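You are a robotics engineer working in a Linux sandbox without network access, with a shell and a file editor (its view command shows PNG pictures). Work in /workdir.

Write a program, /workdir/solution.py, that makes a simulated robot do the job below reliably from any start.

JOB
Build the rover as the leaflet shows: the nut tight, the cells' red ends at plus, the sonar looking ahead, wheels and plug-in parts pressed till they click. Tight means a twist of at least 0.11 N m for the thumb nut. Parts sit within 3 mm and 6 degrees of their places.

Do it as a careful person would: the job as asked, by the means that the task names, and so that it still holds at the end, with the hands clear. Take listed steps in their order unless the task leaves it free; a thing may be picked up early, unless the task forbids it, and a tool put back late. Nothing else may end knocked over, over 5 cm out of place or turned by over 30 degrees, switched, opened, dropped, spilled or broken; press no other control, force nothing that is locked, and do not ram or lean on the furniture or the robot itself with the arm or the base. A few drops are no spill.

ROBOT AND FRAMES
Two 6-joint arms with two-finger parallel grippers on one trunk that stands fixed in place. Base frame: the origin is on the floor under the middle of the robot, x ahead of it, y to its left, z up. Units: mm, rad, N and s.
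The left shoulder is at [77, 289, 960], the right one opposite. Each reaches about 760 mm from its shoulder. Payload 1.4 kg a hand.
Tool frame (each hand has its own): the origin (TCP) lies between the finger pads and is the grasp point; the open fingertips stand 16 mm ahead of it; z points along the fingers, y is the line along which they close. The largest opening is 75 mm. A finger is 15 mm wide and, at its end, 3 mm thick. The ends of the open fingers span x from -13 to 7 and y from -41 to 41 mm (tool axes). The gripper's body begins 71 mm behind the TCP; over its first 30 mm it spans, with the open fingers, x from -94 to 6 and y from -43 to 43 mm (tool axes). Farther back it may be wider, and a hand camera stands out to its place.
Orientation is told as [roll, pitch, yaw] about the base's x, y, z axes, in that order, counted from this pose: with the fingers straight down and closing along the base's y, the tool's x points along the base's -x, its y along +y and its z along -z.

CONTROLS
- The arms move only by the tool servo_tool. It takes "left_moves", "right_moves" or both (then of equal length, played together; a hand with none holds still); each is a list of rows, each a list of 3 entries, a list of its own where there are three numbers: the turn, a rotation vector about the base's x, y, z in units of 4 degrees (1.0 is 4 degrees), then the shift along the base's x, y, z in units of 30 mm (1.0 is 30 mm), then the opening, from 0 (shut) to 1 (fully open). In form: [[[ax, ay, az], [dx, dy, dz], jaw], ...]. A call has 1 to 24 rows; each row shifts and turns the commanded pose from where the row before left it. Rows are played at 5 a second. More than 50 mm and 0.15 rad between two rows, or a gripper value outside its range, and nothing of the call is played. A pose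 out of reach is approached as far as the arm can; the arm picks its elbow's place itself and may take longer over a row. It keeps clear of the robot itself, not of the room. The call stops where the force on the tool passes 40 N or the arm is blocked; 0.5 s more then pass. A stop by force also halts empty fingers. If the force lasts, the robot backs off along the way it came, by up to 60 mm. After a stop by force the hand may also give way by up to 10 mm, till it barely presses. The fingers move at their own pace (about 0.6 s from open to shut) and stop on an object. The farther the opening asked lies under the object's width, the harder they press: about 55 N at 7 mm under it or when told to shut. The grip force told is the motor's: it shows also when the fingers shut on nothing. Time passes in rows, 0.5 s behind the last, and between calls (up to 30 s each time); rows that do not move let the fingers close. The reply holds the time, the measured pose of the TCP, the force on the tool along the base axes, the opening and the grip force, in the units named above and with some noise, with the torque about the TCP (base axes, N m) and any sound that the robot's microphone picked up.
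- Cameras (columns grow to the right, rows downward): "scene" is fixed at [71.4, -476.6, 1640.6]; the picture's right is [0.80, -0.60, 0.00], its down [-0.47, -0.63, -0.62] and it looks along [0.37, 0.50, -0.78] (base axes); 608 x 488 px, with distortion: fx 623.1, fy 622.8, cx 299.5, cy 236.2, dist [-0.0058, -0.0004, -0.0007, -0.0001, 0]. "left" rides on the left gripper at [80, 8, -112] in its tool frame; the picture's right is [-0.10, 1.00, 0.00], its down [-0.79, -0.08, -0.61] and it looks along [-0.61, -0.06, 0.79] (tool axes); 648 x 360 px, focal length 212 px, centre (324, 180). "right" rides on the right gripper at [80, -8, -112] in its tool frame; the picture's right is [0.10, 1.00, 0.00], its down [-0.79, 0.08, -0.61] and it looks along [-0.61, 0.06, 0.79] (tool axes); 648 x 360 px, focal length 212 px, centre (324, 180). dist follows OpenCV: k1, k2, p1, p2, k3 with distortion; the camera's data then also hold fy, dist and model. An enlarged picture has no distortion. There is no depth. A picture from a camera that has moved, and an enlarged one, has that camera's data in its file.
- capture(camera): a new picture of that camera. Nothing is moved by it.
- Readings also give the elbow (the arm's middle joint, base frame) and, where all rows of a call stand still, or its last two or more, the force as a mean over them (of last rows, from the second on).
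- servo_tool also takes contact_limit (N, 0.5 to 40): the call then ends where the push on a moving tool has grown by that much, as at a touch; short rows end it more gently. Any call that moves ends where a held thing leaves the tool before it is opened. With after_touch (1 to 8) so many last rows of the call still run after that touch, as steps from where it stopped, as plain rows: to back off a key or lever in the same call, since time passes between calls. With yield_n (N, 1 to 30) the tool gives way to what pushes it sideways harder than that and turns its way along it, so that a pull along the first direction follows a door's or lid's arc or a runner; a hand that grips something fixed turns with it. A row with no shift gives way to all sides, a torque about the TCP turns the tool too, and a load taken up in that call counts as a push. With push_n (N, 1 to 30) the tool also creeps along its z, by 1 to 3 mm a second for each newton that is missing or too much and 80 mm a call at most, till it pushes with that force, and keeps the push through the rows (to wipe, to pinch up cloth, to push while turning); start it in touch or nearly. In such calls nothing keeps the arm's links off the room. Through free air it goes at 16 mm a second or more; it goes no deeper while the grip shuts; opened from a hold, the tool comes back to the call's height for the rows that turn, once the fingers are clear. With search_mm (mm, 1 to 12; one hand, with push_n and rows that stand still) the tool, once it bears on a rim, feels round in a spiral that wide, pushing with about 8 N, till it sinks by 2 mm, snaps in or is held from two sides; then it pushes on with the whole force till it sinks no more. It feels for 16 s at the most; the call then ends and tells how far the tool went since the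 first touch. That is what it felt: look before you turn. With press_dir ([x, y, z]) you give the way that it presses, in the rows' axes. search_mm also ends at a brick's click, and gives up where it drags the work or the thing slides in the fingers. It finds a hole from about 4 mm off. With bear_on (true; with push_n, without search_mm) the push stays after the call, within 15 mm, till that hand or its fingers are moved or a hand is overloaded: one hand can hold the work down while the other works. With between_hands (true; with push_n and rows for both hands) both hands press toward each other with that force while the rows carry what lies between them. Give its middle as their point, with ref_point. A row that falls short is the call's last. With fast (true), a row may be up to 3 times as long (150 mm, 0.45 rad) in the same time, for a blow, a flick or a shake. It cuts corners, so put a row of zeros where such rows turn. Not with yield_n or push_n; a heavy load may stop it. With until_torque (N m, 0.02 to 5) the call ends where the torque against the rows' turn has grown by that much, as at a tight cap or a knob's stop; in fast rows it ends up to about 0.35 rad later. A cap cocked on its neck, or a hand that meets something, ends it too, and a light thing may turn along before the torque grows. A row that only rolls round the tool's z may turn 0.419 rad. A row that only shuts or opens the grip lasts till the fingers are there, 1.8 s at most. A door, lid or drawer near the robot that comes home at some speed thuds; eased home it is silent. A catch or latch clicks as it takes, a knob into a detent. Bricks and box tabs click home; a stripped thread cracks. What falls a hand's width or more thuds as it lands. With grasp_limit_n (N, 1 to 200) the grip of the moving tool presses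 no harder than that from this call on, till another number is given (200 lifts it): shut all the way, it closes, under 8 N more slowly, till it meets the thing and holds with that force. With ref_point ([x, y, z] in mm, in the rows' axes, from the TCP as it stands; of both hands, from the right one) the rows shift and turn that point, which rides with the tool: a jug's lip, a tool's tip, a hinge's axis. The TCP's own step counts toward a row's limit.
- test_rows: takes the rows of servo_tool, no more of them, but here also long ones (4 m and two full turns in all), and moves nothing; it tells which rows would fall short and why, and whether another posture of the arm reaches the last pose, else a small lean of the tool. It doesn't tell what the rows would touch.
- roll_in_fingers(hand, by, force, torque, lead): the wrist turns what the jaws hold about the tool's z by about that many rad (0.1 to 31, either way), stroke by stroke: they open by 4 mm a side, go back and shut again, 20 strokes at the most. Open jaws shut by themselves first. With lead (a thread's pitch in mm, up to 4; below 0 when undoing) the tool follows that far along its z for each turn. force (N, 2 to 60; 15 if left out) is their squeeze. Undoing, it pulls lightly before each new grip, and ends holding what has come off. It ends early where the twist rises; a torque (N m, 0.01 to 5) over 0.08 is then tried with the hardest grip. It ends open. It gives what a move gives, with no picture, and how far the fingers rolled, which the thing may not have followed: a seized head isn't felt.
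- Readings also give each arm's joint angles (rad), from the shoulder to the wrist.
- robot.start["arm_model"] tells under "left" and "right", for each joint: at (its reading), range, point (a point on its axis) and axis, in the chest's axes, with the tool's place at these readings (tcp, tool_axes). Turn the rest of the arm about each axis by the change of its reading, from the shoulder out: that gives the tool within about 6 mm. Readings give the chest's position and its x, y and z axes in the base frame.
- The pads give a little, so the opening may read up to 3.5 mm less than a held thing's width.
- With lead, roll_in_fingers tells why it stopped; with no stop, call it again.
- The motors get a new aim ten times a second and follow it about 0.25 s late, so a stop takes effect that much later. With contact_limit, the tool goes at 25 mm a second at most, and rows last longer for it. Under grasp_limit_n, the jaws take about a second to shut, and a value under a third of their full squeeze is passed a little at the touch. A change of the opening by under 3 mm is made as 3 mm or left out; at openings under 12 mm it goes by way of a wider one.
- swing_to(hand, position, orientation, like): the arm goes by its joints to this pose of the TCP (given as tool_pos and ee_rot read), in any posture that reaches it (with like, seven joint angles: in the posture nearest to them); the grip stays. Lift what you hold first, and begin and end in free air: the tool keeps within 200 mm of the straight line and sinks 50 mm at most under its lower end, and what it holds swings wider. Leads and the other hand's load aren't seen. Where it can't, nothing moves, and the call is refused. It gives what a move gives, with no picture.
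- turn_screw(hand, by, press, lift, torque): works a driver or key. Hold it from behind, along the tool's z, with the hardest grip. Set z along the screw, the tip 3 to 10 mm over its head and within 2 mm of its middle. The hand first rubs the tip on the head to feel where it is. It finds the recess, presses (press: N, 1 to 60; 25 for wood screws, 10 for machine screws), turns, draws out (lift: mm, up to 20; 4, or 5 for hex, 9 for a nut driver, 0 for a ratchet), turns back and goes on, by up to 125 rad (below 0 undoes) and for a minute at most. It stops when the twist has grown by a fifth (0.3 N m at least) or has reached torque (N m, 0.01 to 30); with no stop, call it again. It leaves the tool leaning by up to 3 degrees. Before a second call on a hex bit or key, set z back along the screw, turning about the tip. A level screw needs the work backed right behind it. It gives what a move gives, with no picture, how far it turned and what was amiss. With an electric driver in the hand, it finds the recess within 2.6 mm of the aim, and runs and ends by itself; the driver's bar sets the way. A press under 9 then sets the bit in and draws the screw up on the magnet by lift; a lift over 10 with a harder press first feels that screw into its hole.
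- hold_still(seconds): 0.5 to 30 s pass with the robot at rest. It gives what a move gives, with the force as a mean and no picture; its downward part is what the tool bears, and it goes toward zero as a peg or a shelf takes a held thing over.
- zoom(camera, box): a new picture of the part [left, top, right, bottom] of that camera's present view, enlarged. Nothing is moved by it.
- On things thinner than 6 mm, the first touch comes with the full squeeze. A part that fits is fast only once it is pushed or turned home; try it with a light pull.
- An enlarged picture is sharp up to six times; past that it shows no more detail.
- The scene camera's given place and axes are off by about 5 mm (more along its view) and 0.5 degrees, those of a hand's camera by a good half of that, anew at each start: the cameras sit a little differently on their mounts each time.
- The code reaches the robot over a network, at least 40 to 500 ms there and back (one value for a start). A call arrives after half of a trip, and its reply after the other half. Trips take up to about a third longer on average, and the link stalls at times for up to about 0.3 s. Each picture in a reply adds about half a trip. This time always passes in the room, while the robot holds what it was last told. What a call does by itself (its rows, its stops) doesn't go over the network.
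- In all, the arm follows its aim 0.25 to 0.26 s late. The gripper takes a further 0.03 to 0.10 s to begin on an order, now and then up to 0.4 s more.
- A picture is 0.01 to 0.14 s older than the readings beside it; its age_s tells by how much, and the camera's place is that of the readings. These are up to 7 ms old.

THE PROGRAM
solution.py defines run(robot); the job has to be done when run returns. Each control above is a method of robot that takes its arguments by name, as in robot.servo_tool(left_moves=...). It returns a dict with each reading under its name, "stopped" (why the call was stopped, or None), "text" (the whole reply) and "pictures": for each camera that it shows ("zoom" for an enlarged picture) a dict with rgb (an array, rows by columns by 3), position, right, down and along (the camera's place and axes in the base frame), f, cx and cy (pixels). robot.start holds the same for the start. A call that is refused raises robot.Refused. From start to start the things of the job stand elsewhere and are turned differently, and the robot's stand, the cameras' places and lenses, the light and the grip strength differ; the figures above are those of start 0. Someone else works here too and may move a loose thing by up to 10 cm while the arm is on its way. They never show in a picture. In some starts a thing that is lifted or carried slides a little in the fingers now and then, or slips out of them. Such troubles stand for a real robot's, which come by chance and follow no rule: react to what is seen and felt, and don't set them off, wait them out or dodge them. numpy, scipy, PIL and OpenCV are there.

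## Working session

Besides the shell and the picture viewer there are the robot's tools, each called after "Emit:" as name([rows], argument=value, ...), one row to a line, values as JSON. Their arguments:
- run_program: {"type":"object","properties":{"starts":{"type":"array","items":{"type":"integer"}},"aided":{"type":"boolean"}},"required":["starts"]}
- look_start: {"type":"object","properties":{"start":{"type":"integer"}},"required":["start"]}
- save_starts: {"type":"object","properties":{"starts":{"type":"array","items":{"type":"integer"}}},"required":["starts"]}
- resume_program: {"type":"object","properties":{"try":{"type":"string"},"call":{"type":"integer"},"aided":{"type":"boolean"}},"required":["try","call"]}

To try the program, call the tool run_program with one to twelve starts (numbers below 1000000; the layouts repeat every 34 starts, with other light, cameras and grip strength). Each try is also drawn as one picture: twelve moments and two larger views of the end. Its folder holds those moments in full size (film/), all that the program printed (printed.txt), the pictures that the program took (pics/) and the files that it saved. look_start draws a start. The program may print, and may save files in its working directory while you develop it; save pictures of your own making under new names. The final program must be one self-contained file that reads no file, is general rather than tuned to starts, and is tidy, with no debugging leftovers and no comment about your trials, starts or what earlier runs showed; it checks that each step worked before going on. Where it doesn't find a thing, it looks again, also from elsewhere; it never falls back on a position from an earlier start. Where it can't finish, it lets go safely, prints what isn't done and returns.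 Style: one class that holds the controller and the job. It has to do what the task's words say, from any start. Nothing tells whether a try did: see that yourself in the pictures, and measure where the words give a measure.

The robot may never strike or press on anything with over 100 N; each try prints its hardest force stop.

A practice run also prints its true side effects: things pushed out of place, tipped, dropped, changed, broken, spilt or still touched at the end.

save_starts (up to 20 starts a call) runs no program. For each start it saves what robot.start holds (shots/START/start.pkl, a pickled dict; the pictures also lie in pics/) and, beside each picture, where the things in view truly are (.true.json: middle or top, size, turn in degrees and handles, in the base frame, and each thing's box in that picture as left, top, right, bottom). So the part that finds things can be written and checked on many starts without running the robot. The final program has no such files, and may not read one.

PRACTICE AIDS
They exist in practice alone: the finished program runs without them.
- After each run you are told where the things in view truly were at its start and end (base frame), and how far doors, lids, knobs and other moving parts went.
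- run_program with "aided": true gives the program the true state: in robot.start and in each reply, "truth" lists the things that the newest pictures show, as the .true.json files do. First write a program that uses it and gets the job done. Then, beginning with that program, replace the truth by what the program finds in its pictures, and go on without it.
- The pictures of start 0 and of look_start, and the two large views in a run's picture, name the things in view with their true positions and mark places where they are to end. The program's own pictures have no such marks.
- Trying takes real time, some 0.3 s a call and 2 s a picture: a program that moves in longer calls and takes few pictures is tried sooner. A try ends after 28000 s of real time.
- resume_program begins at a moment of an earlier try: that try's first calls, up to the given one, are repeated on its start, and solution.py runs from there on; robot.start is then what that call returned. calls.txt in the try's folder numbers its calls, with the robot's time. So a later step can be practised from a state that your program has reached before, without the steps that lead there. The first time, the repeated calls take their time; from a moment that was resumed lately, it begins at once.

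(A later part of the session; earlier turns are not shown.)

View /workdir/runs/084_start151/film.png

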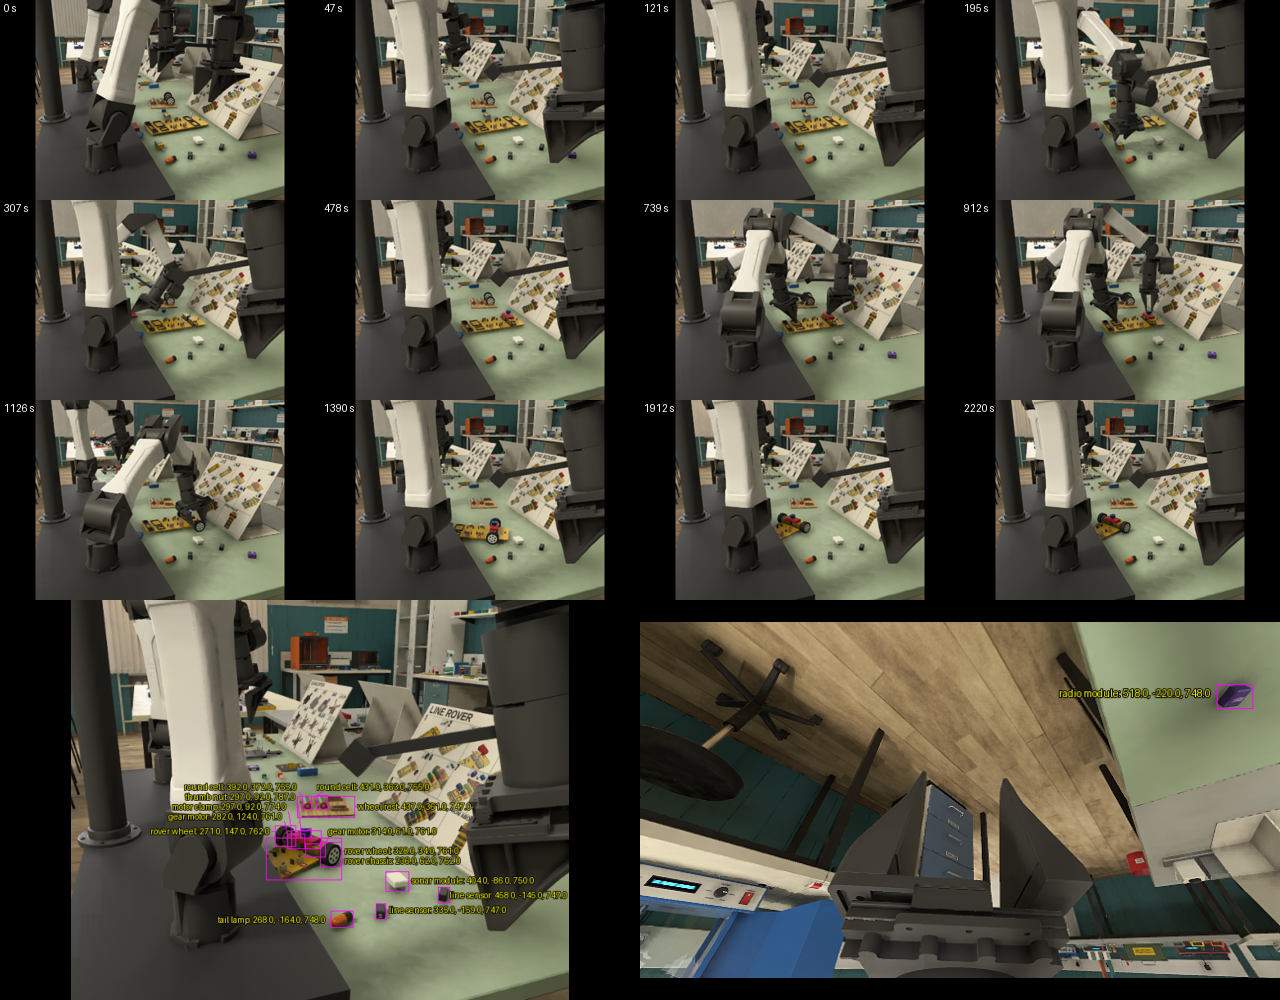

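```bash
cd /workdir; ls; wc -l src/*.py
```

```text
__pycache__
at.py
build.py
calib.py
chk.py
crop.py
dev.py
devbot.py
ed.py
final.py
final_074.py
final_082.py
harness.py
head.txt
kin.py
lg.sh
lib.py
make.py
mock.py
mon.sh
mont.py
pics
plot.py
pm.py
probe.py
runs
shots
sol_full.py
solution.py
sq.sh
src
src_065
src_069
src_070
src_071
src_072
src_074
src_076
src_077
src_083
start0
t1.py
t10.py
t11.py
t12.py
t13.py
t14.out
t14.py
t15.py
t16.py
t17.py
t18.py
t19.py
t2.py
t20.py
t21.py
t22.py
t23.py
t24.py
t25.py
t26.py
t27.py
t28.py
t29.py
t3.py
t30.py
t31.py
t32.py
t33.py
t34.py
t35.py
t4.py
t40.py
t41.py
t42.py
t43.py
t44.py
t45.py
t46.py
t47.py
t48.py
t49.py
t5.py
t50.py
t51.py
t52.py
t53.py
t6.py
t60.py
t61.py
t62.py
t63.py
t64.py
t65.py
t66.py
t67.py
t68.py
t7.py
t70.py
t71.py
t72.py
t73.py
t74.py
t75.py
t76.py
t77.py
t78.py
t79.py
t8.py
t80.py
t81.py
t82.py
t83.py
t84.py
t85.py
t86.py
t87.py
t9.py
tmp
tr.py
x_edge.py
x_go.py
x_tip.py
x_wheel.py
    68 src/a_geom.py
    78 src/b_shapes.py
   149 src/c_models.py
   178 src/d_vision.py
    53 src/d_wtints.py
   239 src/e_arm.py
   409 src/f_motion.py
   197 src/g_see.py
   219 src/g_survey.py
   138 src/h_plan.py
   125 src/h_station.py
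   355 src/i_handle.py
   245 src/j_steps.py
   160 src/k_job.py
  2613 total
```

```bash
cd /workdir; cat src/i_handle.py
```

```text
    # ------------------------------------------------------------ taking and putting

    def see_part(self, pic, part, mm, degrees):
        """Look for a part that lies within so many mm and degrees of where it was last seen, or failing that nearby."""
        flat, others = part.floor is not None, self.scenery(pic, part)

        def sought(floor, mm, degrees):
            guess = laid_flat(part.kind, part.pose, self.table() + floor) if flat else part.pose
            seen = self.match(pic, part.kind.shape, guess, others, (mm, mm, 0.8 if flat else 3),
                              (0.5, 0.5, degrees) if flat else degrees, seek=2.5 * mm,
                              turns=10 * np.arange(-(degrees // 8), degrees // 8 + 1))
            seen.floor = floor
            return seen

        seen = sought(part.floor, mm, degrees)
        by_board = flat and grown(self.board.astype(np.uint8), 30)[cells_of(part.pose[:3, 3])]
        for floor in dict.fromkeys([part.floor] + [0.0, BOARD] * bool(by_board)):
            if seen.score < 0.7 and (moved := sought(floor, 12, 24)).score > max(seen.score + 0.12, part.kind.likeness):
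                seen = moved
        self.tell("part", part, pic, seen, part.pose)
        if found := seen.score > (0.75 - 0.05 * min(3, self.tries)) * part.kind.likeness:
            part.pose, part.floor = seen.pose, seen.floor
        return found

    def see_load(self, pic):
        """Find how the part sits between the fingers: as it was taken, unless a slide fits clearly better.

        The picture tells little of a shift along the line of sight, so a slide is taken to be mostly downward.
        Edges behind the part can feign a slide; its skin then still looks as it did. It has none before it is lifted.
        """
        part, across = pic.arm.load, pic.tool[:3, 1]
        pose = pic.tool @ part.taken

        def sought(way, mm, degrees):
            side = unit(np.cross(across, way))
            return self.match(pic, part.kind.shape, pose, self.scenery(pic, part), mm, (1, degrees, 1),
                              np.c_[side, across, np.cross(side, across)], seek=2 * max(mm))

        seen = sought(pose[:3, 3] - pic.pose[:3, 3], (0.8, 0.4, 0.25), 2)
        leeway = ((1.3, 0.4, 4), 10) if part.skin else ((1.3, 0.4, 0.3), 3)
        if seen.mark < 0.8 and (slid := sought(Z, *leeway)).mark > max(seen.mark + 0.12, part.kind.likeness):
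            self.tell("slid", round(slid.score, 2), np.round(gap(pose, slid.pose) * (1, 1, 1, 57, 57, 57), 1), part.skin and (round(agreement(pic, pose, *part.skin), 2), round(agreement(pic, slid.pose, *part.skin), 2)))
            if not part.skin or agreement(pic, pose, *part.skin) < agreement(pic, slid.pose, *part.skin):
                seen, part.taken = slid, inverse(pic.tool) @ slid.pose
        self.tell("load", part, pic, seen)
        part.held = inverse(pic.tool) @ seen.pose if seen.score > 0.8 * part.kind.likeness else part.taken

    def eye_load(self, arm):
        self.check_load(arm)
        part = arm.load
        pic = self.photo(arm, carry(self.tool(arm), part.held[:3, 3]), 50 + part.kind.size.max())
        self.see_load(pic)
        local = inverse(pic.pose) @ pic.tool @ part.held
        rays = unit(carry(local, self.random.uniform(-0.42, 0.42, (1500, 3)) * part.kind.size))
        depth, hidden = (cast([thing], np.zeros(3), rays)[0]
                         for thing in ((part.kind.shape, local), self.scenery(pic)[0]))
        points = (rays.T * depth).T[depth < hidden]
        part.taken = part.held
        part.skin = carry(inverse(local), points), colours_at(pic.rgb, pixels(pic, points[None]))

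    def take(self, part, move):
        """Grip a part and lift it. A cell may have slid in its cradle, so later tries go beside the cradle's pegs."""
        arm, hold, kind = move.arm, move.hold, part.kind
        aside = (0, -11, 11)[self.tries % 3] * X * (kind is CELL and hold.width < 30)
        part.pose, arm.opening = frame(part.pose[:3, 3], move.start[:3, :3]), min(FULL_OPENING, hold.width + 12)

        def above(mm):
            return shifted(part.pose @ shifted(hold.pose, aside), mm * Z)

        self.travel(arm, solve(arm, above(30))[0], 3)
        if not self.see_part(self.photo(arm, part.pose[:3, 3], 90), part, 4, 8):
            self.lose(part, "is not where it was")
        if np.greater(apart(part.pose, move.start), (14, 15)).any():
            raise Setback(f"the {kind.name} has been moved")
        self.settle(arm, above(kind.depth + 4 + (kind.shape.corners @ upward(part.pose)).max()), 2.5, 6)
        self.settle(arm, above(0))
        if self.see_part(self.photo(arm, part.pose[:3, 3], 70), part, 1.5, 2):
            self.settle(arm, above(0))
        held = inverse(self.tool(arm)) @ part.pose
        across = held[:3, :3] @ hold.pose[:3, 1]
        part.taken = part.held = nudged(held, np.r_[-held[1, 3] * Y, np.cross(across, Y)])
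        self.grip(arm, 0, grasp_limit_n=200)
        self.tell("grip", part, hold.width, self.width(arm), gap(inverse(hold.pose), part.held))
        if not -2.4 - min(2, self.tries) < self.width(arm) - hold.width < 1.5:
            self.let_go(arm, hold.width + 12)
            self.lose(part, "was missed by the fingers")
        arm.load, part.width, part.skin = part, self.width(arm), None
        self.eye_load(arm)
        self.lift(arm, 40, 2)
        self.eye_load(arm)

    def let_go(self, arm, opening):
        self.grip(arm, opening)
        arm.load = None
        self.lift(arm, 45)

    def lose(self, part, how):
        self.parts.remove(part)
        self.lost_at = self.pose_of(part)[:3, 3]
        if part.kind is WHEEL:
            self.lost_wheel = self.pose_of(part)
        raise Setback(f"the {part.kind.name} {how}")

    def check_load(self, arm):
        if self.width(arm) < arm.load.width - 4:
            part, arm.load = arm.load, None
            part.pose = self.tool(arm) @ part.held
            self.lose(part, "slipped out of the fingers")

    def put_down(self, part, move):
        arm = move.arm
        self.travel(arm, solve(arm, shifted(move.goal @ inverse(part.held), 25 * Z))[0], 3)
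        self.eye_load(arm)
        goal = move.goal @ inverse(part.held)
        self.settle(arm, shifted(goal, 4 * Z), 3, 3)
        self.glide(arm, shifted(goal, -3 * Z), 2)
        self.push(arm, move.goal[:3, 3], [-Z, -2 * Z])
        self.relax(arm)
        part.pose, part.floor = move.goal, 0.0
        self.let_go(arm, part.width + 11)
        if not self.see_part(self.photo(arm, part.pose[:3, 3], 80), part, 3, 8):
            self.lose(part, "is not where it was put")

    def set_aside(self, arm):
        """Put a load down on the table much as it is held; from a little higher if the fingers reach under it."""
        part = arm.load
        obstacles, pose = self.obstacles(part), self.tool(arm) @ part.held
        poses, spot_costs = resting_poses(part.kind, upward(pose), self.free_spots(part, obstacles))
        for mm in (0, 3, 6, 10):
            goals = frame(mm * Z) @ poses.reshape(-1, 4, 4)
            costs = spot_costs.ravel() + self.costs(arm, goals @ inverse(part.held), part.width + 8, obstacles)
            if np.isfinite(costs.min()):
                return self.put_down(part, SimpleNamespace(arm=arm, goal=goals[costs.argmin()]))
        raise Setback(f"there is no room to put the {part.kind.name} down")

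    def draw_near(self, part):
        """Slide a part that cannot be taken where it lies to a handier place, under the tips of the shut fingers."""
        height = (part.kind.shape.corners @ upward(part.pose)).max() * Z
        arm, tool = self.fingertips_on(part, part.pose[:3, 3] + height, 8)
        self.travel(arm, solve(arm, shifted(tool, 25 * Z))[0], 3)
        if not self.see_part(self.photo(arm, part.pose[:3, 3], 90), part, 4, 8):
            self.lose(part, "is not where it was")
        top = part.pose[:3, 3] + height
        tool = shifted(tool, top - carry(tool, TIP))
        way = self.plan_slide(arm, part, tool)
        self.tell("slide", part.kind.name, arm.side, top.round(), way.round(), tool[:3, 2])
        self.settle(arm, shifted(tool, 4 * Z), 2, 2)
        self.sweep(arm, SHOULDER, 7, -Z)
        commands = np.array(self.commands(arm, self.straight(arm, shifted(self.tool(arm), way), 5)))
        self.send([(arm, commands + self.pushing(arm, self.joints(arm), top, -4 * Z))], 2)
        self.relax(arm)
        self.lift(arm, 30, 2)
        part.pose = shifted(part.pose, way)
        self.lose(part, "could not be taken where it lay, and has been slid")

    def sight_load(self, arm, seat):
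        """By how much the load misses a pose in the chassis's frame."""
        self.check_load(arm)
        self.see_load(self.sight_chassis(arm, carry(self.chassis, seat[:3, 3]), span=110))
        miss = gap(seat, inverse(self.chassis) @ self.tool(arm) @ arm.load.held)
        self.tell("miss", arm.load, miss)
        return miss

    def line_up(self, arm, pose, ways, mm, along, **options):
        """Hold the load at a pose in the chassis's frame, by sight."""
        def measure():
            return np.kron(np.eye(2), self.chassis[:3, :3]) @ self.sight_load(arm, pose)

        return self.trim(arm, measure, arm.load.held[:3, 3], ways, mm, along, **options)

    def approach(self, arm, pose, ways, mm, along):
        self.glide(arm, shifted(self.chassis @ pose @ inverse(arm.load.held), 3 * Z), 6, 1)
        return self.line_up(arm, pose, ways, mm, along)

    def lower_in(self, arm, mouth):
        """Line the load up over the mouth of its seat, let it down by the shoulder alone, and wiggle it in."""
        point = carry(self.chassis, mouth[:3, 3])
        down = self.arc(arm, SHOULDER, point, -Z)
        if self.approach(arm, shifted(mouth, -4 * down @ self.chassis[:3, :3]), [down], 0.6, 2.2):
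            self.sweep(arm, SHOULDER, 9, -Z)
            circle = [2 * turn(Z, degrees)[0] - 3 * Z for degrees in range(0, 600, 60)]
            self.push(arm, point, [-1.5 * Z, -3 * Z, *circle, -4 * Z])

    def stand_wheel(self, arm):
        """Let the wheel stand free on the table, which is at its shaft's level, and take it again just as it stands."""
        wheel, level = arm.load, WHEEL.seats[0][2, 3]
        self.grip(arm, wheel.width + 5)
        self.grip(arm, 0)
        self.check_load(arm)
        pic = self.sight_chassis(arm, carry(self.tool(arm), wheel.held[:3, 3]), span=110)
        guess = pic.tool @ wheel.held
        guess[2, 3] = self.chassis[2, 3] + level
        seen = self.match(pic, WHEEL.shape, guess, self.scenery(pic, wheel), (2, 2, 0.2), 2, seek=6)
        self.tell("stood", round(seen.score, 2), np.round(gap(pic.tool @ wheel.held, seen.pose) * (1, 1, 1, 57, 57, 57), 1))
        if seen.score > WHEEL.likeness:
            wheel.taken = wheel.held = inverse(pic.tool) @ seen.pose

    def slide_on(self, arm, seat):
        """Stand a wheel on the table before its shaft, line it up by the wrist, and sweep it on by the first joint."""
        inward, axes = way_in(WHEEL, seat), self.chassis[:3, :3]
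        mouth, side = shifted(seat, -WHEEL.travel * inward), np.cross(Z, inward)
        point = carry(self.chassis, mouth[:3, 3])
        down, across = self.arc(arm, SHOULDER, point, -Z), self.arc(arm, HEADING, point, axes @ inward)
        start, headway = shifted(mouth, 0.7 * inward + 0.1 * Z - 10 * across @ axes), across @ axes @ inward
        self.sight_load(arm, mouth)
        for aims in ((0, 0, 0.8, -0.8), (0, 0.6, -0.6, 1.3, -1.3)):
            self.approach(arm, shifted(start, -4 * down @ axes), [down, across], 1.2, 2.5)
            self.sweep(arm, SHOULDER, self.sight_load(arm, mouth)[2] + 3, -Z)
            self.stand_wheel(arm)
            for aim in aims:
                self.line_up(arm, shifted(start, aim * side), [across], 0.3, 7, tries=6, wrist_only=True)
                miss = self.sight_load(arm, mouth)[:3]
                for _ in range(3):
                    if miss @ inward < -0.5:
                        self.sweep(arm, HEADING, 4 - miss @ inward / headway, across)
                    else:
                        wiggle = [1.5 * inward + np.cos(a) * side + (np.sin(a) - 0.4) * Z for a in range(10)]
                        self.push(arm, point, np.array([*wiggle, inward - 0.3 * Z]) @ axes.T)
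                    miss = self.sight_load(arm, mouth)[:3]
                    if miss @ inward > 1.4:
                        self.glide(arm, shifted(self.tool(arm), (12.5 - miss @ inward) * axes @ inward), 2)
                        miss = self.sight_load(arm, mouth)[:3]
                    if miss @ inward > 1.4 or (miss @ inward > -1 and abs(miss @ side) > 1.8):
                        break
                self.tell("force", self.force(arm), self.chassis[:2, 3])
                if miss @ inward > WHEEL.bite and np.linalg.norm(np.cross(miss, inward)) < 2.5:
                    return
                self.relax(arm)
                self.sweep(arm, HEADING, 9 + max(0, miss @ inward) / headway, -across)
        raise Setback("the wheel does not go on")

    def enter(self, arm, seat):
        """Bring the load into the mouth of its seat. Where it lands beside that, draw back and aim anew.

        Later aims differ mostly along the line of sight, in which the part's place in the fingers is least sure.
        """
        kind, drift, level = arm.load.kind, np.zeros(3), X + Y
        mouth = shifted(seat, kind.travel * Z)
        self.sight_load(arm, mouth)
        sight = unit((mouth[:3, 3] - (inverse(self.chassis) @ self.tool(arm) @ self.mount(arm))[:3, 3]) * level)
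        for mm in (0, 0, 0.9, -0.9, 1.6, -1.6, 0.5, -0.5):
            self.lower_in(arm, shifted(mouth, mm * sight + drift))
            miss = self.sight_load(arm, mouth)[:3]
            self.tell("force", self.force(arm), self.chassis[:2, 3])
            if self.clicked() or (-miss[2] > kind.bite and np.linalg.norm(miss[:2]) < 2.5):
                return
            drift = (0.5 * drift - 0.3 * np.clip(miss - mm * sight, -2, 2) + self.random.normal(0, 0.25, 3)) * level
            self.relax(arm)
            self.glide(arm, shifted(self.tool(arm), 8 * Z), 4, 0)
        raise Setback(f"the {kind.name} does not go in")

    def push(self, arm, point, forces):
        """Add forces to the push at a point, one for each row."""
        self.send([(arm, self.command(arm) + self.pushing(arm, self.joints(arm), point, np.array(forces)))], 1)

    def bear(self, pushes, start, peak):
        """Raise the force of each push from start to a peak, and ease it off to one that can be kept up; gives that.

        At the peak the hands sway, so that a part which is jammed against a wall of its seat comes free.
        """
        end = min(peak, *(push.lasting for push in pushes))
        rise = np.linspace(start, peak, int(abs(peak - start) / 4) + 2)[1:]
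        fall = np.linspace(peak, end, 4)[1:] if end < peak else []
        forces, sways = np.r_[rise, [peak] * len(SWAYS), fall], np.pad(SWAYS, ((len(rise), len(fall)), (0, 0)))
        leads = [np.clip(forces[:, None] * (push.per_newton + sways @ push.sway), -LEADS, LEADS) for push in pushes]
        self.send([(push.arm, push.base + lead) for push, lead in zip(pushes, leads)])
        self.tell("bear", peak, end, [round(np.linalg.norm(self.force(push.arm))) for push in pushes])
        return end

    def bear_till(self, done, pushes, least, most):
        """Push harder step by step till it is done, within what the arms can give; gives the hardest push."""
        force, hardest, most = 4, 0, min(most, *(push.most for push in pushes))
        with contextlib.suppress(Cramped):
            for peak in (*range(least, most, 4), most, most):
                if not done():
                    force, hardest = self.bear(pushes, force, peak), peak
        return hardest

    def loaded(self, arm, point, way):
        """What it takes for a hand to push at a point, and to sway.

        Pushing down, it sways sideways and twists. Pushing along the level, it rocks as the other hand's mirror image.
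        """
        angles = self.joints(arm)
        most, lasting = self.strength(arm, angles, point, way)
        rocking = np.pad(60 * np.array([np.cross(Z, way), way[1] * Z]), ((0, 1), (3, 0)))
        sways = np.eye(6)[[0, 1, 5]] if way[2] < -0.5 else rocking
        return SimpleNamespace(arm=arm, base=self.motors(arm), per_newton=self.pushing(arm, angles, point, way),
                               most=most, lasting=lasting, sway=sways @ jacobian(arm, angles, point) / STIFFNESS)

    def press(self, arm, point, kind, most):
        """Push a part down at a point; one that clicks, till it does so, with no more than so many newtons."""
        self.push(arm, point, [-2 * Z, -4 * Z])
        if kind.push:
            self.bear_till(self.clicked, [self.loaded(arm, point, -Z)], kind.push // 2, most)

    def relax(self, *arms):
        """Take the push off the hands, leaving them where they are."""
        self.send([(arm, np.linspace(self.command(arm), self.motors(arm), 7)[1:]) for arm in arms], 1)

    def seat(self, part, move):
        """Put the load in its seat, and press it home unless it is one that takes both hands."""
        arm, kind = move.arm, part.kind
        seat = inverse(move.chassis) @ move.goal
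        inward = way_in(kind, seat)
        above = shifted(seat, 14 * Z - (kind.travel + 5) * inward + (kind is WHEEL) * (16 * Z - 4 * inward))
        self.travel(arm, solve(arm, self.chassis @ above @ inverse(part.held))[0], 3)
        (self.slide_on if kind is WHEEL else self.enter)(arm, seat)
        home, part.seat = self.chassis @ seat, min(kind.seats, key=lambda listed: apart(listed, seat)[0])
        if kind not in (NUT, WHEEL):
            self.glide(arm, shifted(home @ inverse(part.held), -2 * Z), 3, 1)
            self.press(arm, home[:3, 3], kind, min(34, 2 * kind.push))
        self.relax(arm)
        self.let_go(arm, part.width + 8)
        self.loosen_chassis(1, 0.5)
        part.fast = part.has_clicked = self.clicked() and kind.push > 0
        if not part.fast:
            self.inspect(part, self.sight_chassis(arm, home[:3, 3]))
            part.fast = kind in (MOTOR, CLAMP) and part.proud < 1.5

    def see_seated(self, pic, part):
        """Look for a part in its seat, and note how far it stands proud of that."""
        kind, inward = part.kind, way_in(part.kind, part.seat)
        proud = 0 if part.fast else 4 if kind in (NUT, WHEEL) else 2
        seen = self.match(pic, kind.shape, self.chassis @ shifted(part.seat, -proud * inward), self.scenery(pic, part),
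                          0.7 + (proud + 1) * np.abs(inward), 2.5, self.chassis[:3, :3], seek=3 + proud)
        miss = gap(part.seat, inverse(self.chassis) @ seen.pose)
        self.tell("inspect", part, pic, seen, miss)
        part.proud, seen.shown = -miss[:3] @ inward, seen.score > 0.8 * kind.likeness
        aside = np.linalg.norm(np.cross(miss[:3], inward))
        seen.seated = seen.shown and aside < 3.5 and -4 < part.proud < kind.travel - 1.5
        return seen

    def inspect(self, part, pic=None):
        """Make sure that a part is in its seat, looking from up to three sides."""
        for pic in (pic, None, None):
            seen = self.see_seated(pic or self.view_seat(part), part)
            if seen.seated:
                return
        if not seen.shown:
            self.lose(part, "is not in its seat")
        self.unseat(part, seen.pose, "is beside its seat")

    def view_seat(self, part, slant=0.7):
        """A picture of a part's seat from above, slanting to some side."""
        place, best = self.pose_of(part)[:3, 3], Z + slant * unit(self.random.normal(size=3) * (1, 1, 0))
        return self.sight_chassis(self.look_from(place, 170, 350, lambda ways: ways @ best), place, 5, 2)

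    def unseat(self, part, pose, how):
        part.pose, part.floor, part.seat, part.fast, part.has_clicked = pose, None, None, False, False
        raise Setback(f"the {part.kind.name} {how}")

    def tell(self, *args):
        pass
```

```bash
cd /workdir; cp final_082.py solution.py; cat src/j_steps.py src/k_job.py
```

```text
    # ------------------------------------------------------------ work for two hands

    def bracing(self, arm, points, obstacles, force):
        """Tool poses for shut fingers to press down with a force at one of the points, with their costs, best first."""
        turns = np.array(list(itertools.product(range(0, 360, 20), (0, 15, 30, 45, 55, 65), range(0, 360, 30))))
        axes = Rotation.from_euler("ZYZ", turns, degrees=True).as_matrix() @ DOWN
        tips = np.array([frame(point, a) for point in points for a in axes])
        costs = self.costs(arm, frame(12 * Z) @ tips @ frame(-TIP), 0, obstacles) + 3 * (1 + tips[:, 2, 2])
        best = np.argsort(costs)[:min(400, np.isfinite(costs).sum())]
        tools = tips[best] @ frame(-TIP)
        most = self.strength(arm, solve(arm, tools)[0], tips[best, :3, 3], -Z)[0]
        costs = costs[best] + np.maximum(0, force - most) / 2 + self.whim(len(best))
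        return tools[np.argsort(costs)], np.sort(costs)

    def fingertips_on(self, part, point, force):
        """The arm, and its tool's pose, that best presses on a point of a part with shut fingers."""
        options = [(arm, *self.bracing(arm, [point], self.obstacles(), force)) for arm in self.arms]
        options = [(costs[0], arm, tools[0]) for arm, tools, costs in options if len(tools)]
        if not options:
            raise Setback(f"there is no room to press on the {part.kind.name}")
        _, arm, tool = min(options, key=lambda option: option[0])
        arm.opening = 5.0
        return arm, tool

    def plan_strokes(self, nut):
        """The arm that turns the nut, its poses on the chassis through a stroke, and the other arm's pose."""
        obstacles, best = self.obstacles(nut), (np.inf, None)
        ring = np.array([nut.seat @ frame((0, 0, -2), turn(Z, -a) @ DOWN) @ frame(-TIP) for a in range(0, 720, 10)])
        spots = carry(self.chassis, [(-20, MIDDLE, DECK), (0, FRONT, DECK + 6)])
        for arm in self.arms:
            other, costs = self.partner(arm), self.costs(arm, self.chassis @ ring, 36, obstacles)
            braces, brace_costs = self.bracing(other, spots, obstacles, 18)
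            angles = solve(arm, self.chassis @ ring)[0]
            rooms = np.array([clearance(other, solve(other, braces)[0], arm, at[None]) for at in angles[:36]] * 2)
            for first, count in itertools.product(range(36), (7, 10, 13, 16)):
                stroke = np.s_[first:first + count]
                room = rooms[stroke].min(axis=0)
                crowding = np.where(room > 25, np.maximum(0, 70 - room) / 15, np.inf)
                total = costs[stroke].max() + brace_costs + crowding + 24 / count
                if len(total) and total.min() < best[0]:
                    best = total.min(), (arm, ring[stroke], braces[total.argmin()])
                    self.facts = arm.side, count, round(total.min(), 1), round(room[total.argmin()])
        if best[1] is None:
            raise Setback("there is no room to turn the nut")
        return best[1]

    def hold_down(self, arm, goal):
        """Press the chassis on the table with shut fingers."""
        arm.opening, point = 0.0, carry(goal, TIP)
        self.travel(arm, solve(arm, shifted(goal, 35 * Z))[0], 2)
        self.settle(arm, shifted(goal, 10 * Z), 3, 5)
        self.glide(arm, shifted(goal, -8 * Z), 4, 1)
        self.push(arm, point, np.linspace(0, -min(15, 0.85 * self.loaded(arm, point, -Z).lasting) * Z, 7))

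    def twist(self, arm):
        """The torque with which a hand turns clockwise, the friction of its wrist included."""
        return self.reading[arm.side + "_moment"][2]

    def nut_is_down(self, arm, nut):
        """Whether the nut may have reached its seat."""
        seen = self.see_seated(self.sight_chassis(arm, self.pose_of(nut)[:3, 3], 5, 2, 110), nut)
        return not seen.seated or nut.proud < 0.3

    def stroke(self, arm, poses, firm):
        """Take the nut at the first of the poses and turn it through the others; gives the highest twist.

        A light grip slips before the thread can come to harm. A firm one goes in small steps, till the nut is tight.
        """
        if np.greater(apart(self.tool(arm), self.chassis @ poses[0]), (9, 15)).any():
            self.lift(arm, 25)
            self.route(arm, solve(arm, shifted(self.chassis @ poses[0], 25 * Z))[0], 2)
        self.settle(arm, self.chassis @ poses[0], 1.5, 1.5)
        self.grip(arm, 0, grasp_limit_n=200 if firm else 10)
        shift = gap(self.chassis @ poses[0], self.tool(arm))[:3] * (1, 1, 0) - 2 * Z
        path, twist = solve(arm, np.array([shifted(self.chassis @ pose, shift) for pose in poses]))[0], 0
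        for done in range(1, len(path)) if firm else [len(path) - 1]:
            self.follow(arm, path[done if firm else 1:done + 1], 1)
            twist = max(twist, self.twist(arm))
            if twist > TIGHT:
                break
        self.tell("twist", firm, done, round(twist, 2), self.width(arm), self.heard)
        self.grip(arm, 38)
        self.swing(arm, self.motors(arm))
        back = np.array([shifted(self.chassis @ pose, 2 * Z) for pose in poses[:done][::-1]])
        self.follow(arm, solve(arm, back)[0], 2)
        return twist

    def tighten(self, nut):
        """Run the nut down and tighten it with one hand, while the other keeps the chassis from turning along."""
        arm, poses, brace = self.plan_strokes(nut)
        other, twist, stiff = self.partner(arm), 0, 0
        self.hold_down(other, brace)
        arm.opening = 38.0
        self.route(arm, solve(arm, shifted(self.chassis @ poses[0], 25 * Z))[0], 2)
        for _ in range(360 // len(poses)):
            firm = self.nut_is_down(arm, nut) or twist > 0.1
            twist = self.stroke(arm, poses, firm)
            stiff += firm and twist > 0.17
            if tight := stiff > 2 or (firm and twist > TIGHT):
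                break
        self.lift(arm, 45)
        self.relax(other)
        self.lift(other, 45)
        self.inspect(nut, self.sight_chassis(arm, self.pose_of(nut)[:3, 3], 5, 2, 110))
        nut.fast = tight and nut.proud < 1
        if not nut.fast:
            raise Setback("the nut is not tight")

    def together(self, paths):
        """Follow a path of true joint angles with each arm at the same time."""
        commands = [np.array(self.commands(arm, path)) for arm, path in zip(self.arms, paths)]
        rows = np.arange(max(map(len, commands)))
        self.send([(arm, angles[np.minimum(rows, len(angles) - 1)]) for arm, angles in zip(self.arms, commands)], 2)

    def plan_squeeze(self, wheels):
        """For each arm, the wheel on its side and the tool's pose in that wheel's frame from which both push hardest.

        The poses that are commanded for a hard push lie far beyond the wheels, where they have to pass each other.
        """
        obstacles, forces, costs, mosts, aims = self.obstacles(*wheels), np.arange(12, 41, 4), [], [], []
        wheels = sorted(wheels, key=lambda wheel: -self.pose_of(wheel)[1, 3])
        poses = np.array([frame(-5 * lean[:, 2], lean @ turn(Y, tilt) @ turn(Z, spin) @ DOWN) @ frame(-TIP)
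                          for lean in (turn(X, a) for a in range(-30, 31, 10))
                          for tilt in range(30, 60, 5) for spin in (0, 180)])
        for arm, wheel in zip(self.arms, wheels):
            pose = self.pose_of(wheel) @ frame(wheel.proud * X)
            angles, hub, way = solve(arm, pose @ poses)[0], pose[:3, 3], -pose[:3, 0]
            most, lasting = self.strength(arm, angles, hub, way)
            costs.append(np.maximum(*(self.costs(arm, pose @ frame(mm * X) @ poses, 54, obstacles) for mm in (0, 22)))
                         - lasting / 20 + self.whim(len(poses)))
            mosts.append(most)
            aims.append(np.stack([at + self.pushing(arm, at, hub, np.outer(forces, way)) for at in angles], axis=1))
        gaps = np.array([[clearance(self.arms[1], rights, self.arms[0], left[None]) for left in lefts]
                         for lefts, rights in zip(*aims)])
        hardest = np.minimum(np.minimum.outer(*mosts), 8 + 4 * np.logical_and.accumulate(gaps > -28).sum(axis=0))
        totals = np.add.outer(*costs) - hardest / 2 + np.maximum(0, -gaps[:-1].min(axis=0)) / 15
        if np.isinf(totals.min()):
            raise Setback("there is no room to press the wheels")
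        best = np.unravel_index(totals.argmin(), totals.shape)
        self.facts = hardest[best], [most[k] for most, k in zip(mosts, best)], gaps[(slice(None), *best)].round()
        return list(zip(self.arms, wheels, poses[list(best)]))

    def see_wheels(self, wheels):
        self.loosen_chassis(3, 2)
        for wheel in wheels:
            wheel.fast = False
            self.inspect(wheel, self.view_seat(wheel, 0))

    def grip_wheels(self, grips):
        """Bring the hands to the wheels from outside, and shut them; gives whether each has got hold of one."""
        def beside(wheel, hold, mm, up=0):
            return shifted(self.pose_of(wheel) @ frame((wheel.proud + mm) * X) @ hold, up * Z)

        self.route(self.arms[1], self.arms[1].home, 0)
        for arm, wheel, hold in grips:
            arm.opening = 58.0
            self.route(arm, solve(arm, beside(wheel, hold, 26, 40))[0], 3)
            self.settle(arm, beside(wheel, hold, 22), 2, 2)
            self.see_chassis(self.photo(arm, self.pose_of(wheel)[:3, 3], 170), 4, 1)
            self.glide(arm, beside(wheel, hold, 0, 1), 5)
            self.settle(arm, beside(wheel, hold, 0), 1.5, 2)
        for arm in self.arms:
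            arm.opening = 0.0
        self.send([(arm, []) for arm in self.arms], 6, grasp_limit_n=200)
        self.tell("gripped", [self.width(arm) for arm in self.arms])
        return all(abs(self.width(arm) - 42) < 2.5 for arm in self.arms)

    def wheel_pushes(self, grips):
        return [self.loaded(arm, self.pose_of(wheel)[:3, 3], -self.pose_of(wheel)[:3, 0]) for arm, wheel, _ in grips]

    def pull_wheels(self, grips):
        """Pull lightly on both wheels; gives by how many mm one has come off, which is 0 where both hold."""
        before = apart(*(self.tool(arm) for arm in self.arms))[0]
        for newtons in (10, 14, 17):
            self.bear(self.wheel_pushes(grips), 0, -newtons)
            self.relax(*self.arms)
            self.tell("pulled", round(apart(*(self.tool(arm) for arm in self.arms))[0] - before, 1))
            if (parted := apart(*(self.tool(arm) for arm in self.arms))[0] - before) > 12:
                return parted
        return 0

    def squeeze_wheels(self, wheels):
        """Take a wheel in each hand and press till both have clicked, each hand holding against the other.

        A wheel does not click the wrong way round. So one that has withstood a hard press, and then comes off silently
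        under a light pull, is taken to face the other way.
        """
        self.see_wheels(wheels)
        grips, fast, parted = self.plan_squeeze(wheels), False, 0
        clicked_before = any(wheel.has_clicked for wheel in wheels)
        outward = [self.pose_of(wheel)[:3, 0] for _, wheel, _ in grips]

        def clicks():
            return clicked_before + self.heard.count("snap") - self.heard.count("pop")

        if self.grip_wheels(grips):
            hardest = self.bear_till(lambda: clicks() > 1, self.wheel_pushes(grips), WHEEL.push // 2, 41)
            for _ in range(2):
                self.relax(*self.arms)
            fast, in_doubt = clicks() > 1, self.tries > 1 or not all(wheel.ends_told for wheel in wheels)
            if not fast and in_doubt and hardest > 33 - 2 * self.tries:
                fast = not (parted := self.pull_wheels(grips))
            for wheel in wheels:
                wheel.has_clicked, wheel.stiff = fast or clicks() > 0, wheel.stiff or (self.tries > 0 and hardest < 37)
        for arm in self.arms:
            arm.opening = 58.0
        self.send([(arm, []) for arm in self.arms], 4)
        self.together([self.straight(arm, shifted(self.tool(arm), 25 * way + 10 * Z), 6)
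                       for arm, way in zip(self.arms, outward)])
        for arm in self.arms:
            self.lift(arm, 50)
        if parted:
            self.recover()
            wheel = min(wheels, key=lambda wheel: self.see_seated(self.view_seat(wheel, 0), wheel).score)
            facing = np.eye(3) if "pop" in self.heard else HALF_TURN
            self.unseat(wheel, self.pose_of(wheel) @ frame(parted * X, facing), "has come off")
        if not fast:
            raise Setback("a wheel is not pressed home")
        self.see_wheels(wheels)
        for wheel in wheels:
            wheel.fast = True

    def press_home(self, part):
        """Press a part that stands proud of its seat with the fingertips."""
        self.inspect(part)
        top = self.pose_of(part)[:3, 3] + part.kind.size[2] / 2 * Z
        arm, tool = self.fingertips_on(part, top, 41 if part.stiff else 1.35 * part.kind.push)
        tool = inverse(self.chassis) @ tool
        self.travel(arm, solve(arm, shifted(self.chassis @ tool, 30 * Z))[0], 3)
        self.sight_chassis(arm, top)
        self.settle(arm, shifted(self.chassis @ tool, (4 + max(0, part.proud)) * Z), 1, 2)
        self.sweep(arm, SHOULDER, 9, -Z)
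        self.press(arm, top, part.kind, 41 if part.stiff else min(38, 2 * part.kind.push))
        self.relax(arm)
        self.lift(arm, 45)
        if not self.clicked():
            self.inspect(part, self.sight_chassis(arm, top))
            if part.kind.push and not part.has_clicked and not part.stiff:
                part.stiff, self.bearable = True, -1.0
                raise Setback(f"the {part.kind.name} needs a harder push")
            if part.proud > 1.5 or (part.kind.push and not part.has_clicked):
                part.ends_told = False
                self.unseat(part, shifted(self.pose_of(part), 2 * Z), "does not go home")
        part.fast = part.has_clicked = True

    # ------------------------------------------------------------ the job

    def tell_ends(self, part):
        """Find the top of the sonar by how high its eyes sit, and that of another plug-in box by its label."""
        axes, twin = part.pose[:3, :3], frame(axes=turn(Y, 180))
        arm = self.look_from(part.pose[:3, 3], 140, 400, lambda ways: np.minimum(np.abs(ways @ axes[:, 2]), 0.8)
                             - (part.kind is SONAR) * 0.6 * ways @ axes[:, 1])
        pic = self.photo(arm, part.pose[:3, 3], 70)
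        if not self.see_part(pic, part, 4, 8):
            part.pose = part.pose @ twin
            if not self.see_part(pic, part, 4, 8):
                self.lose(part, "is not where it was")
        local = inverse(pic.pose) @ part.pose
        if part.kind is not SONAR:
            end, steps = np.sign(inverse(local)[2, 3]), np.linspace(-4, 4, 17)
            face = carry(local, [[(x, y, end * part.kind.size[2] / 2) for x in steps] for y in steps])
            dark, bright = np.percentile(colours_at(pic.rgb, pixels(pic, face)).min(axis=-1), (15, 92))
            marks, part.ends_told = (end * (bright - 1.5 * dark - 10), 0), True
        else:
            marks = [fit(pic, SONAR.shape, pose, self.scenery(pic, part), None, spread(0.5, 1), (1.0, 0.7)).metal
                     for pose in (local, local @ twin)]
            part.ends_told = abs(axes[2, 2]) > 0.7
        self.tell("ends", part, pic, marks)
        if marks[1] > marks[0]:
            part.pose = part.pose @ twin

    def mount_part(self, part):
        """Bring a part to a free seat of its kind, by way of as many new grips as it needs."""
        seats = self.free_seats(part.kind)
        if part.kind is WHEEL:
            seats = [seat @ frame(axes=turn(X, degrees)) for seat in seats for degrees in (0, -15, 15)]
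        for _ in range(9):
            if part.kind in (CONTROLLER, RADIO, SENSOR, SONAR) and not part.ends_told:
                self.tell_ends(part)
            if not (move := self.plan(part, seats)):
                if part.floor != 0:
                    self.lose(part, "cannot be taken as it was seen to lie")
                return self.draw_near(part)
            self.tell("plan", part, move)
            self.take(part, move)
            if move.seating:
                return self.seat(part, move)
            self.put_down(part, move)
        raise Setback(f"the {part.kind.name} cannot be brought to its seat")

    def search(self):
        """Look for the missing parts from many places, beginning where the last one was lost."""
        middle = self.chassis[:3, 3]
        near = middle if self.lost_at is None else np.r_[self.lost_at[:2], self.table()]
        places = [np.array([x, y, self.table()]) for x in (340, 480, 620) for y in range(-450, 451, 180)]
        for place in [near, middle] * 2 + sorted(places, key=lambda place: np.linalg.norm(place - near)):
            if place is near:
                self.gather_seated(near)
            if not self.missing():
                break
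            slant = Z + 0.5 * unit(self.random.normal(size=3))
            arm = self.look_from(place, 240, 520, lambda ways: ways @ slant)
            self.scan(arm, self.lost_at is not None)
            if self.missing() and self.lost_at is not None and np.linalg.norm(place - middle) < 130:
                self.gather_strays(arm)
        self.chart()
        if self.missing():
            self.lost_at = near
            raise Setback(f"a {self.missing()[0].name} is nowhere to be seen")

    def recover(self):
        """After a setback: get the hands free and clear, and see where the chassis is."""
        self.relax(*self.arms)
        for arm in self.arms:
            if arm.load and (arm.load.seat is not None or self.width(arm) < arm.load.width - 4):
                if arm.load.seat is None:
                    self.check_load(arm)
                self.let_go(arm, arm.load.width + 8)
            elif self.tool(arm)[2, 3] < self.table() + 70:
                if not arm.load and self.width(arm) > arm.opening + 5:
                    self.grip(arm, self.width(arm) + 9)
                try:
                    self.lift(arm, 45)
                except Cramped:
                    self.free(arm)
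        for arm in self.arms:
            if arm.load:
                self.set_aside(arm)
        try:
            self.sight_chassis(self.look_down(self.chassis[:3, 3]), self.chassis[:3, 3], 8, 3, 220)
        except Setback:
            self.find_chassis()

    def get_ready(self):
        """Find the chassis, learn how each arm errs, and survey the table."""
        for arm in self.arms:
            self.swing(arm, self.motors(arm))
        self.find_chassis()
        for arm in self.arms:
            self.overlook(arm, 420, self.chassis[1, 3] + np.sign(arm.root[1]) * 200)
            if not (self.learn_mount(arm) and self.calibrate(arm)):
                raise Setback(f"the {arm.side} camera does not show the chassis well")
        self.survey()
        self.ready = True

    def next_step(self):
        """What is to be done next in the leaflet's order, as words and a call; None once the rover is built."""
        if not self.ready:
            return "find the parts", self.get_ready
        if self.missing():
            return f"find the {self.missing()[0].name}", self.search
        if self.awkwardness(self.chassis[None])[0] > self.bearable:
            return "bring the chassis within reach", self.station
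        for kind in LEAFLET_ORDER:
            parts = [part for part in self.parts if part.kind is kind]
            proud = [part for part in parts if part.seat is not None and not part.fast]
            loose = [part for part in parts if part.seat is None]
            if proud and kind not in (NUT, WHEEL):
                return f"press the {kind.name} home", functools.partial(self.press_home, proud[0])
            if loose:
                nearest = min(loose, key=lambda part: part.pose[0, 3])
                return f"mount the {kind.name}", functools.partial(self.mount_part, nearest)
            if proud and kind is NUT:
                return "tighten the thumb nut", functools.partial(self.tighten, proud[0])
            if proud:
                return "press the wheels home", functools.partial(self.squeeze_wheels, parts)
        return None

    def build(self):
        """Work through the leaflet. A step that fails is tried anew; if it fails again, the chassis is put right."""
        setbacks, patience, shaken = collections.Counter(), 36, False
        while step := self.next_step():
            words, call = step
            self.heard, self.tries = "", setbacks[words]
            held_fast = [part for part in self.parts if part.fast and part.kind.push]
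            if self.tries > 6 or not patience:
                break
            try:
                if shaken and self.ready:
                    self.recover()
                else:
                    self.tell("step", words)
                    call()
                    del setbacks[words]
                shaken = False
            except (Setback, self.robot.Refused, ValueError) as setback:
                print(f"Setback ({words}): {setback}.")
                self.tell("setback", setback)
                setbacks[words], patience, shaken = self.tries + 1, patience - 1, True
                if self.tries % 2:
                    self.bearable = -1.0
                for part in self.parts:
                    part.has_clicked |= part.seat is not None and self.clicked()
            for part in held_fast if "pop" in self.heard else ():
                part.fast = False
        self.retire()
        print(f"Not done: {step[0]}, and what follows that in the leaflet." if step else "The rover is built.")

    def retire(self):
        """Let go of what is held, and draw both arms back."""
        for arm in self.arms:
            for action in (self.set_aside,) * bool(arm.load) + (lambda arm: self.route(arm, arm.home, 2),):
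                with contextlib.suppress(Setback, self.robot.Refused, ValueError):
                    action(arm)
```

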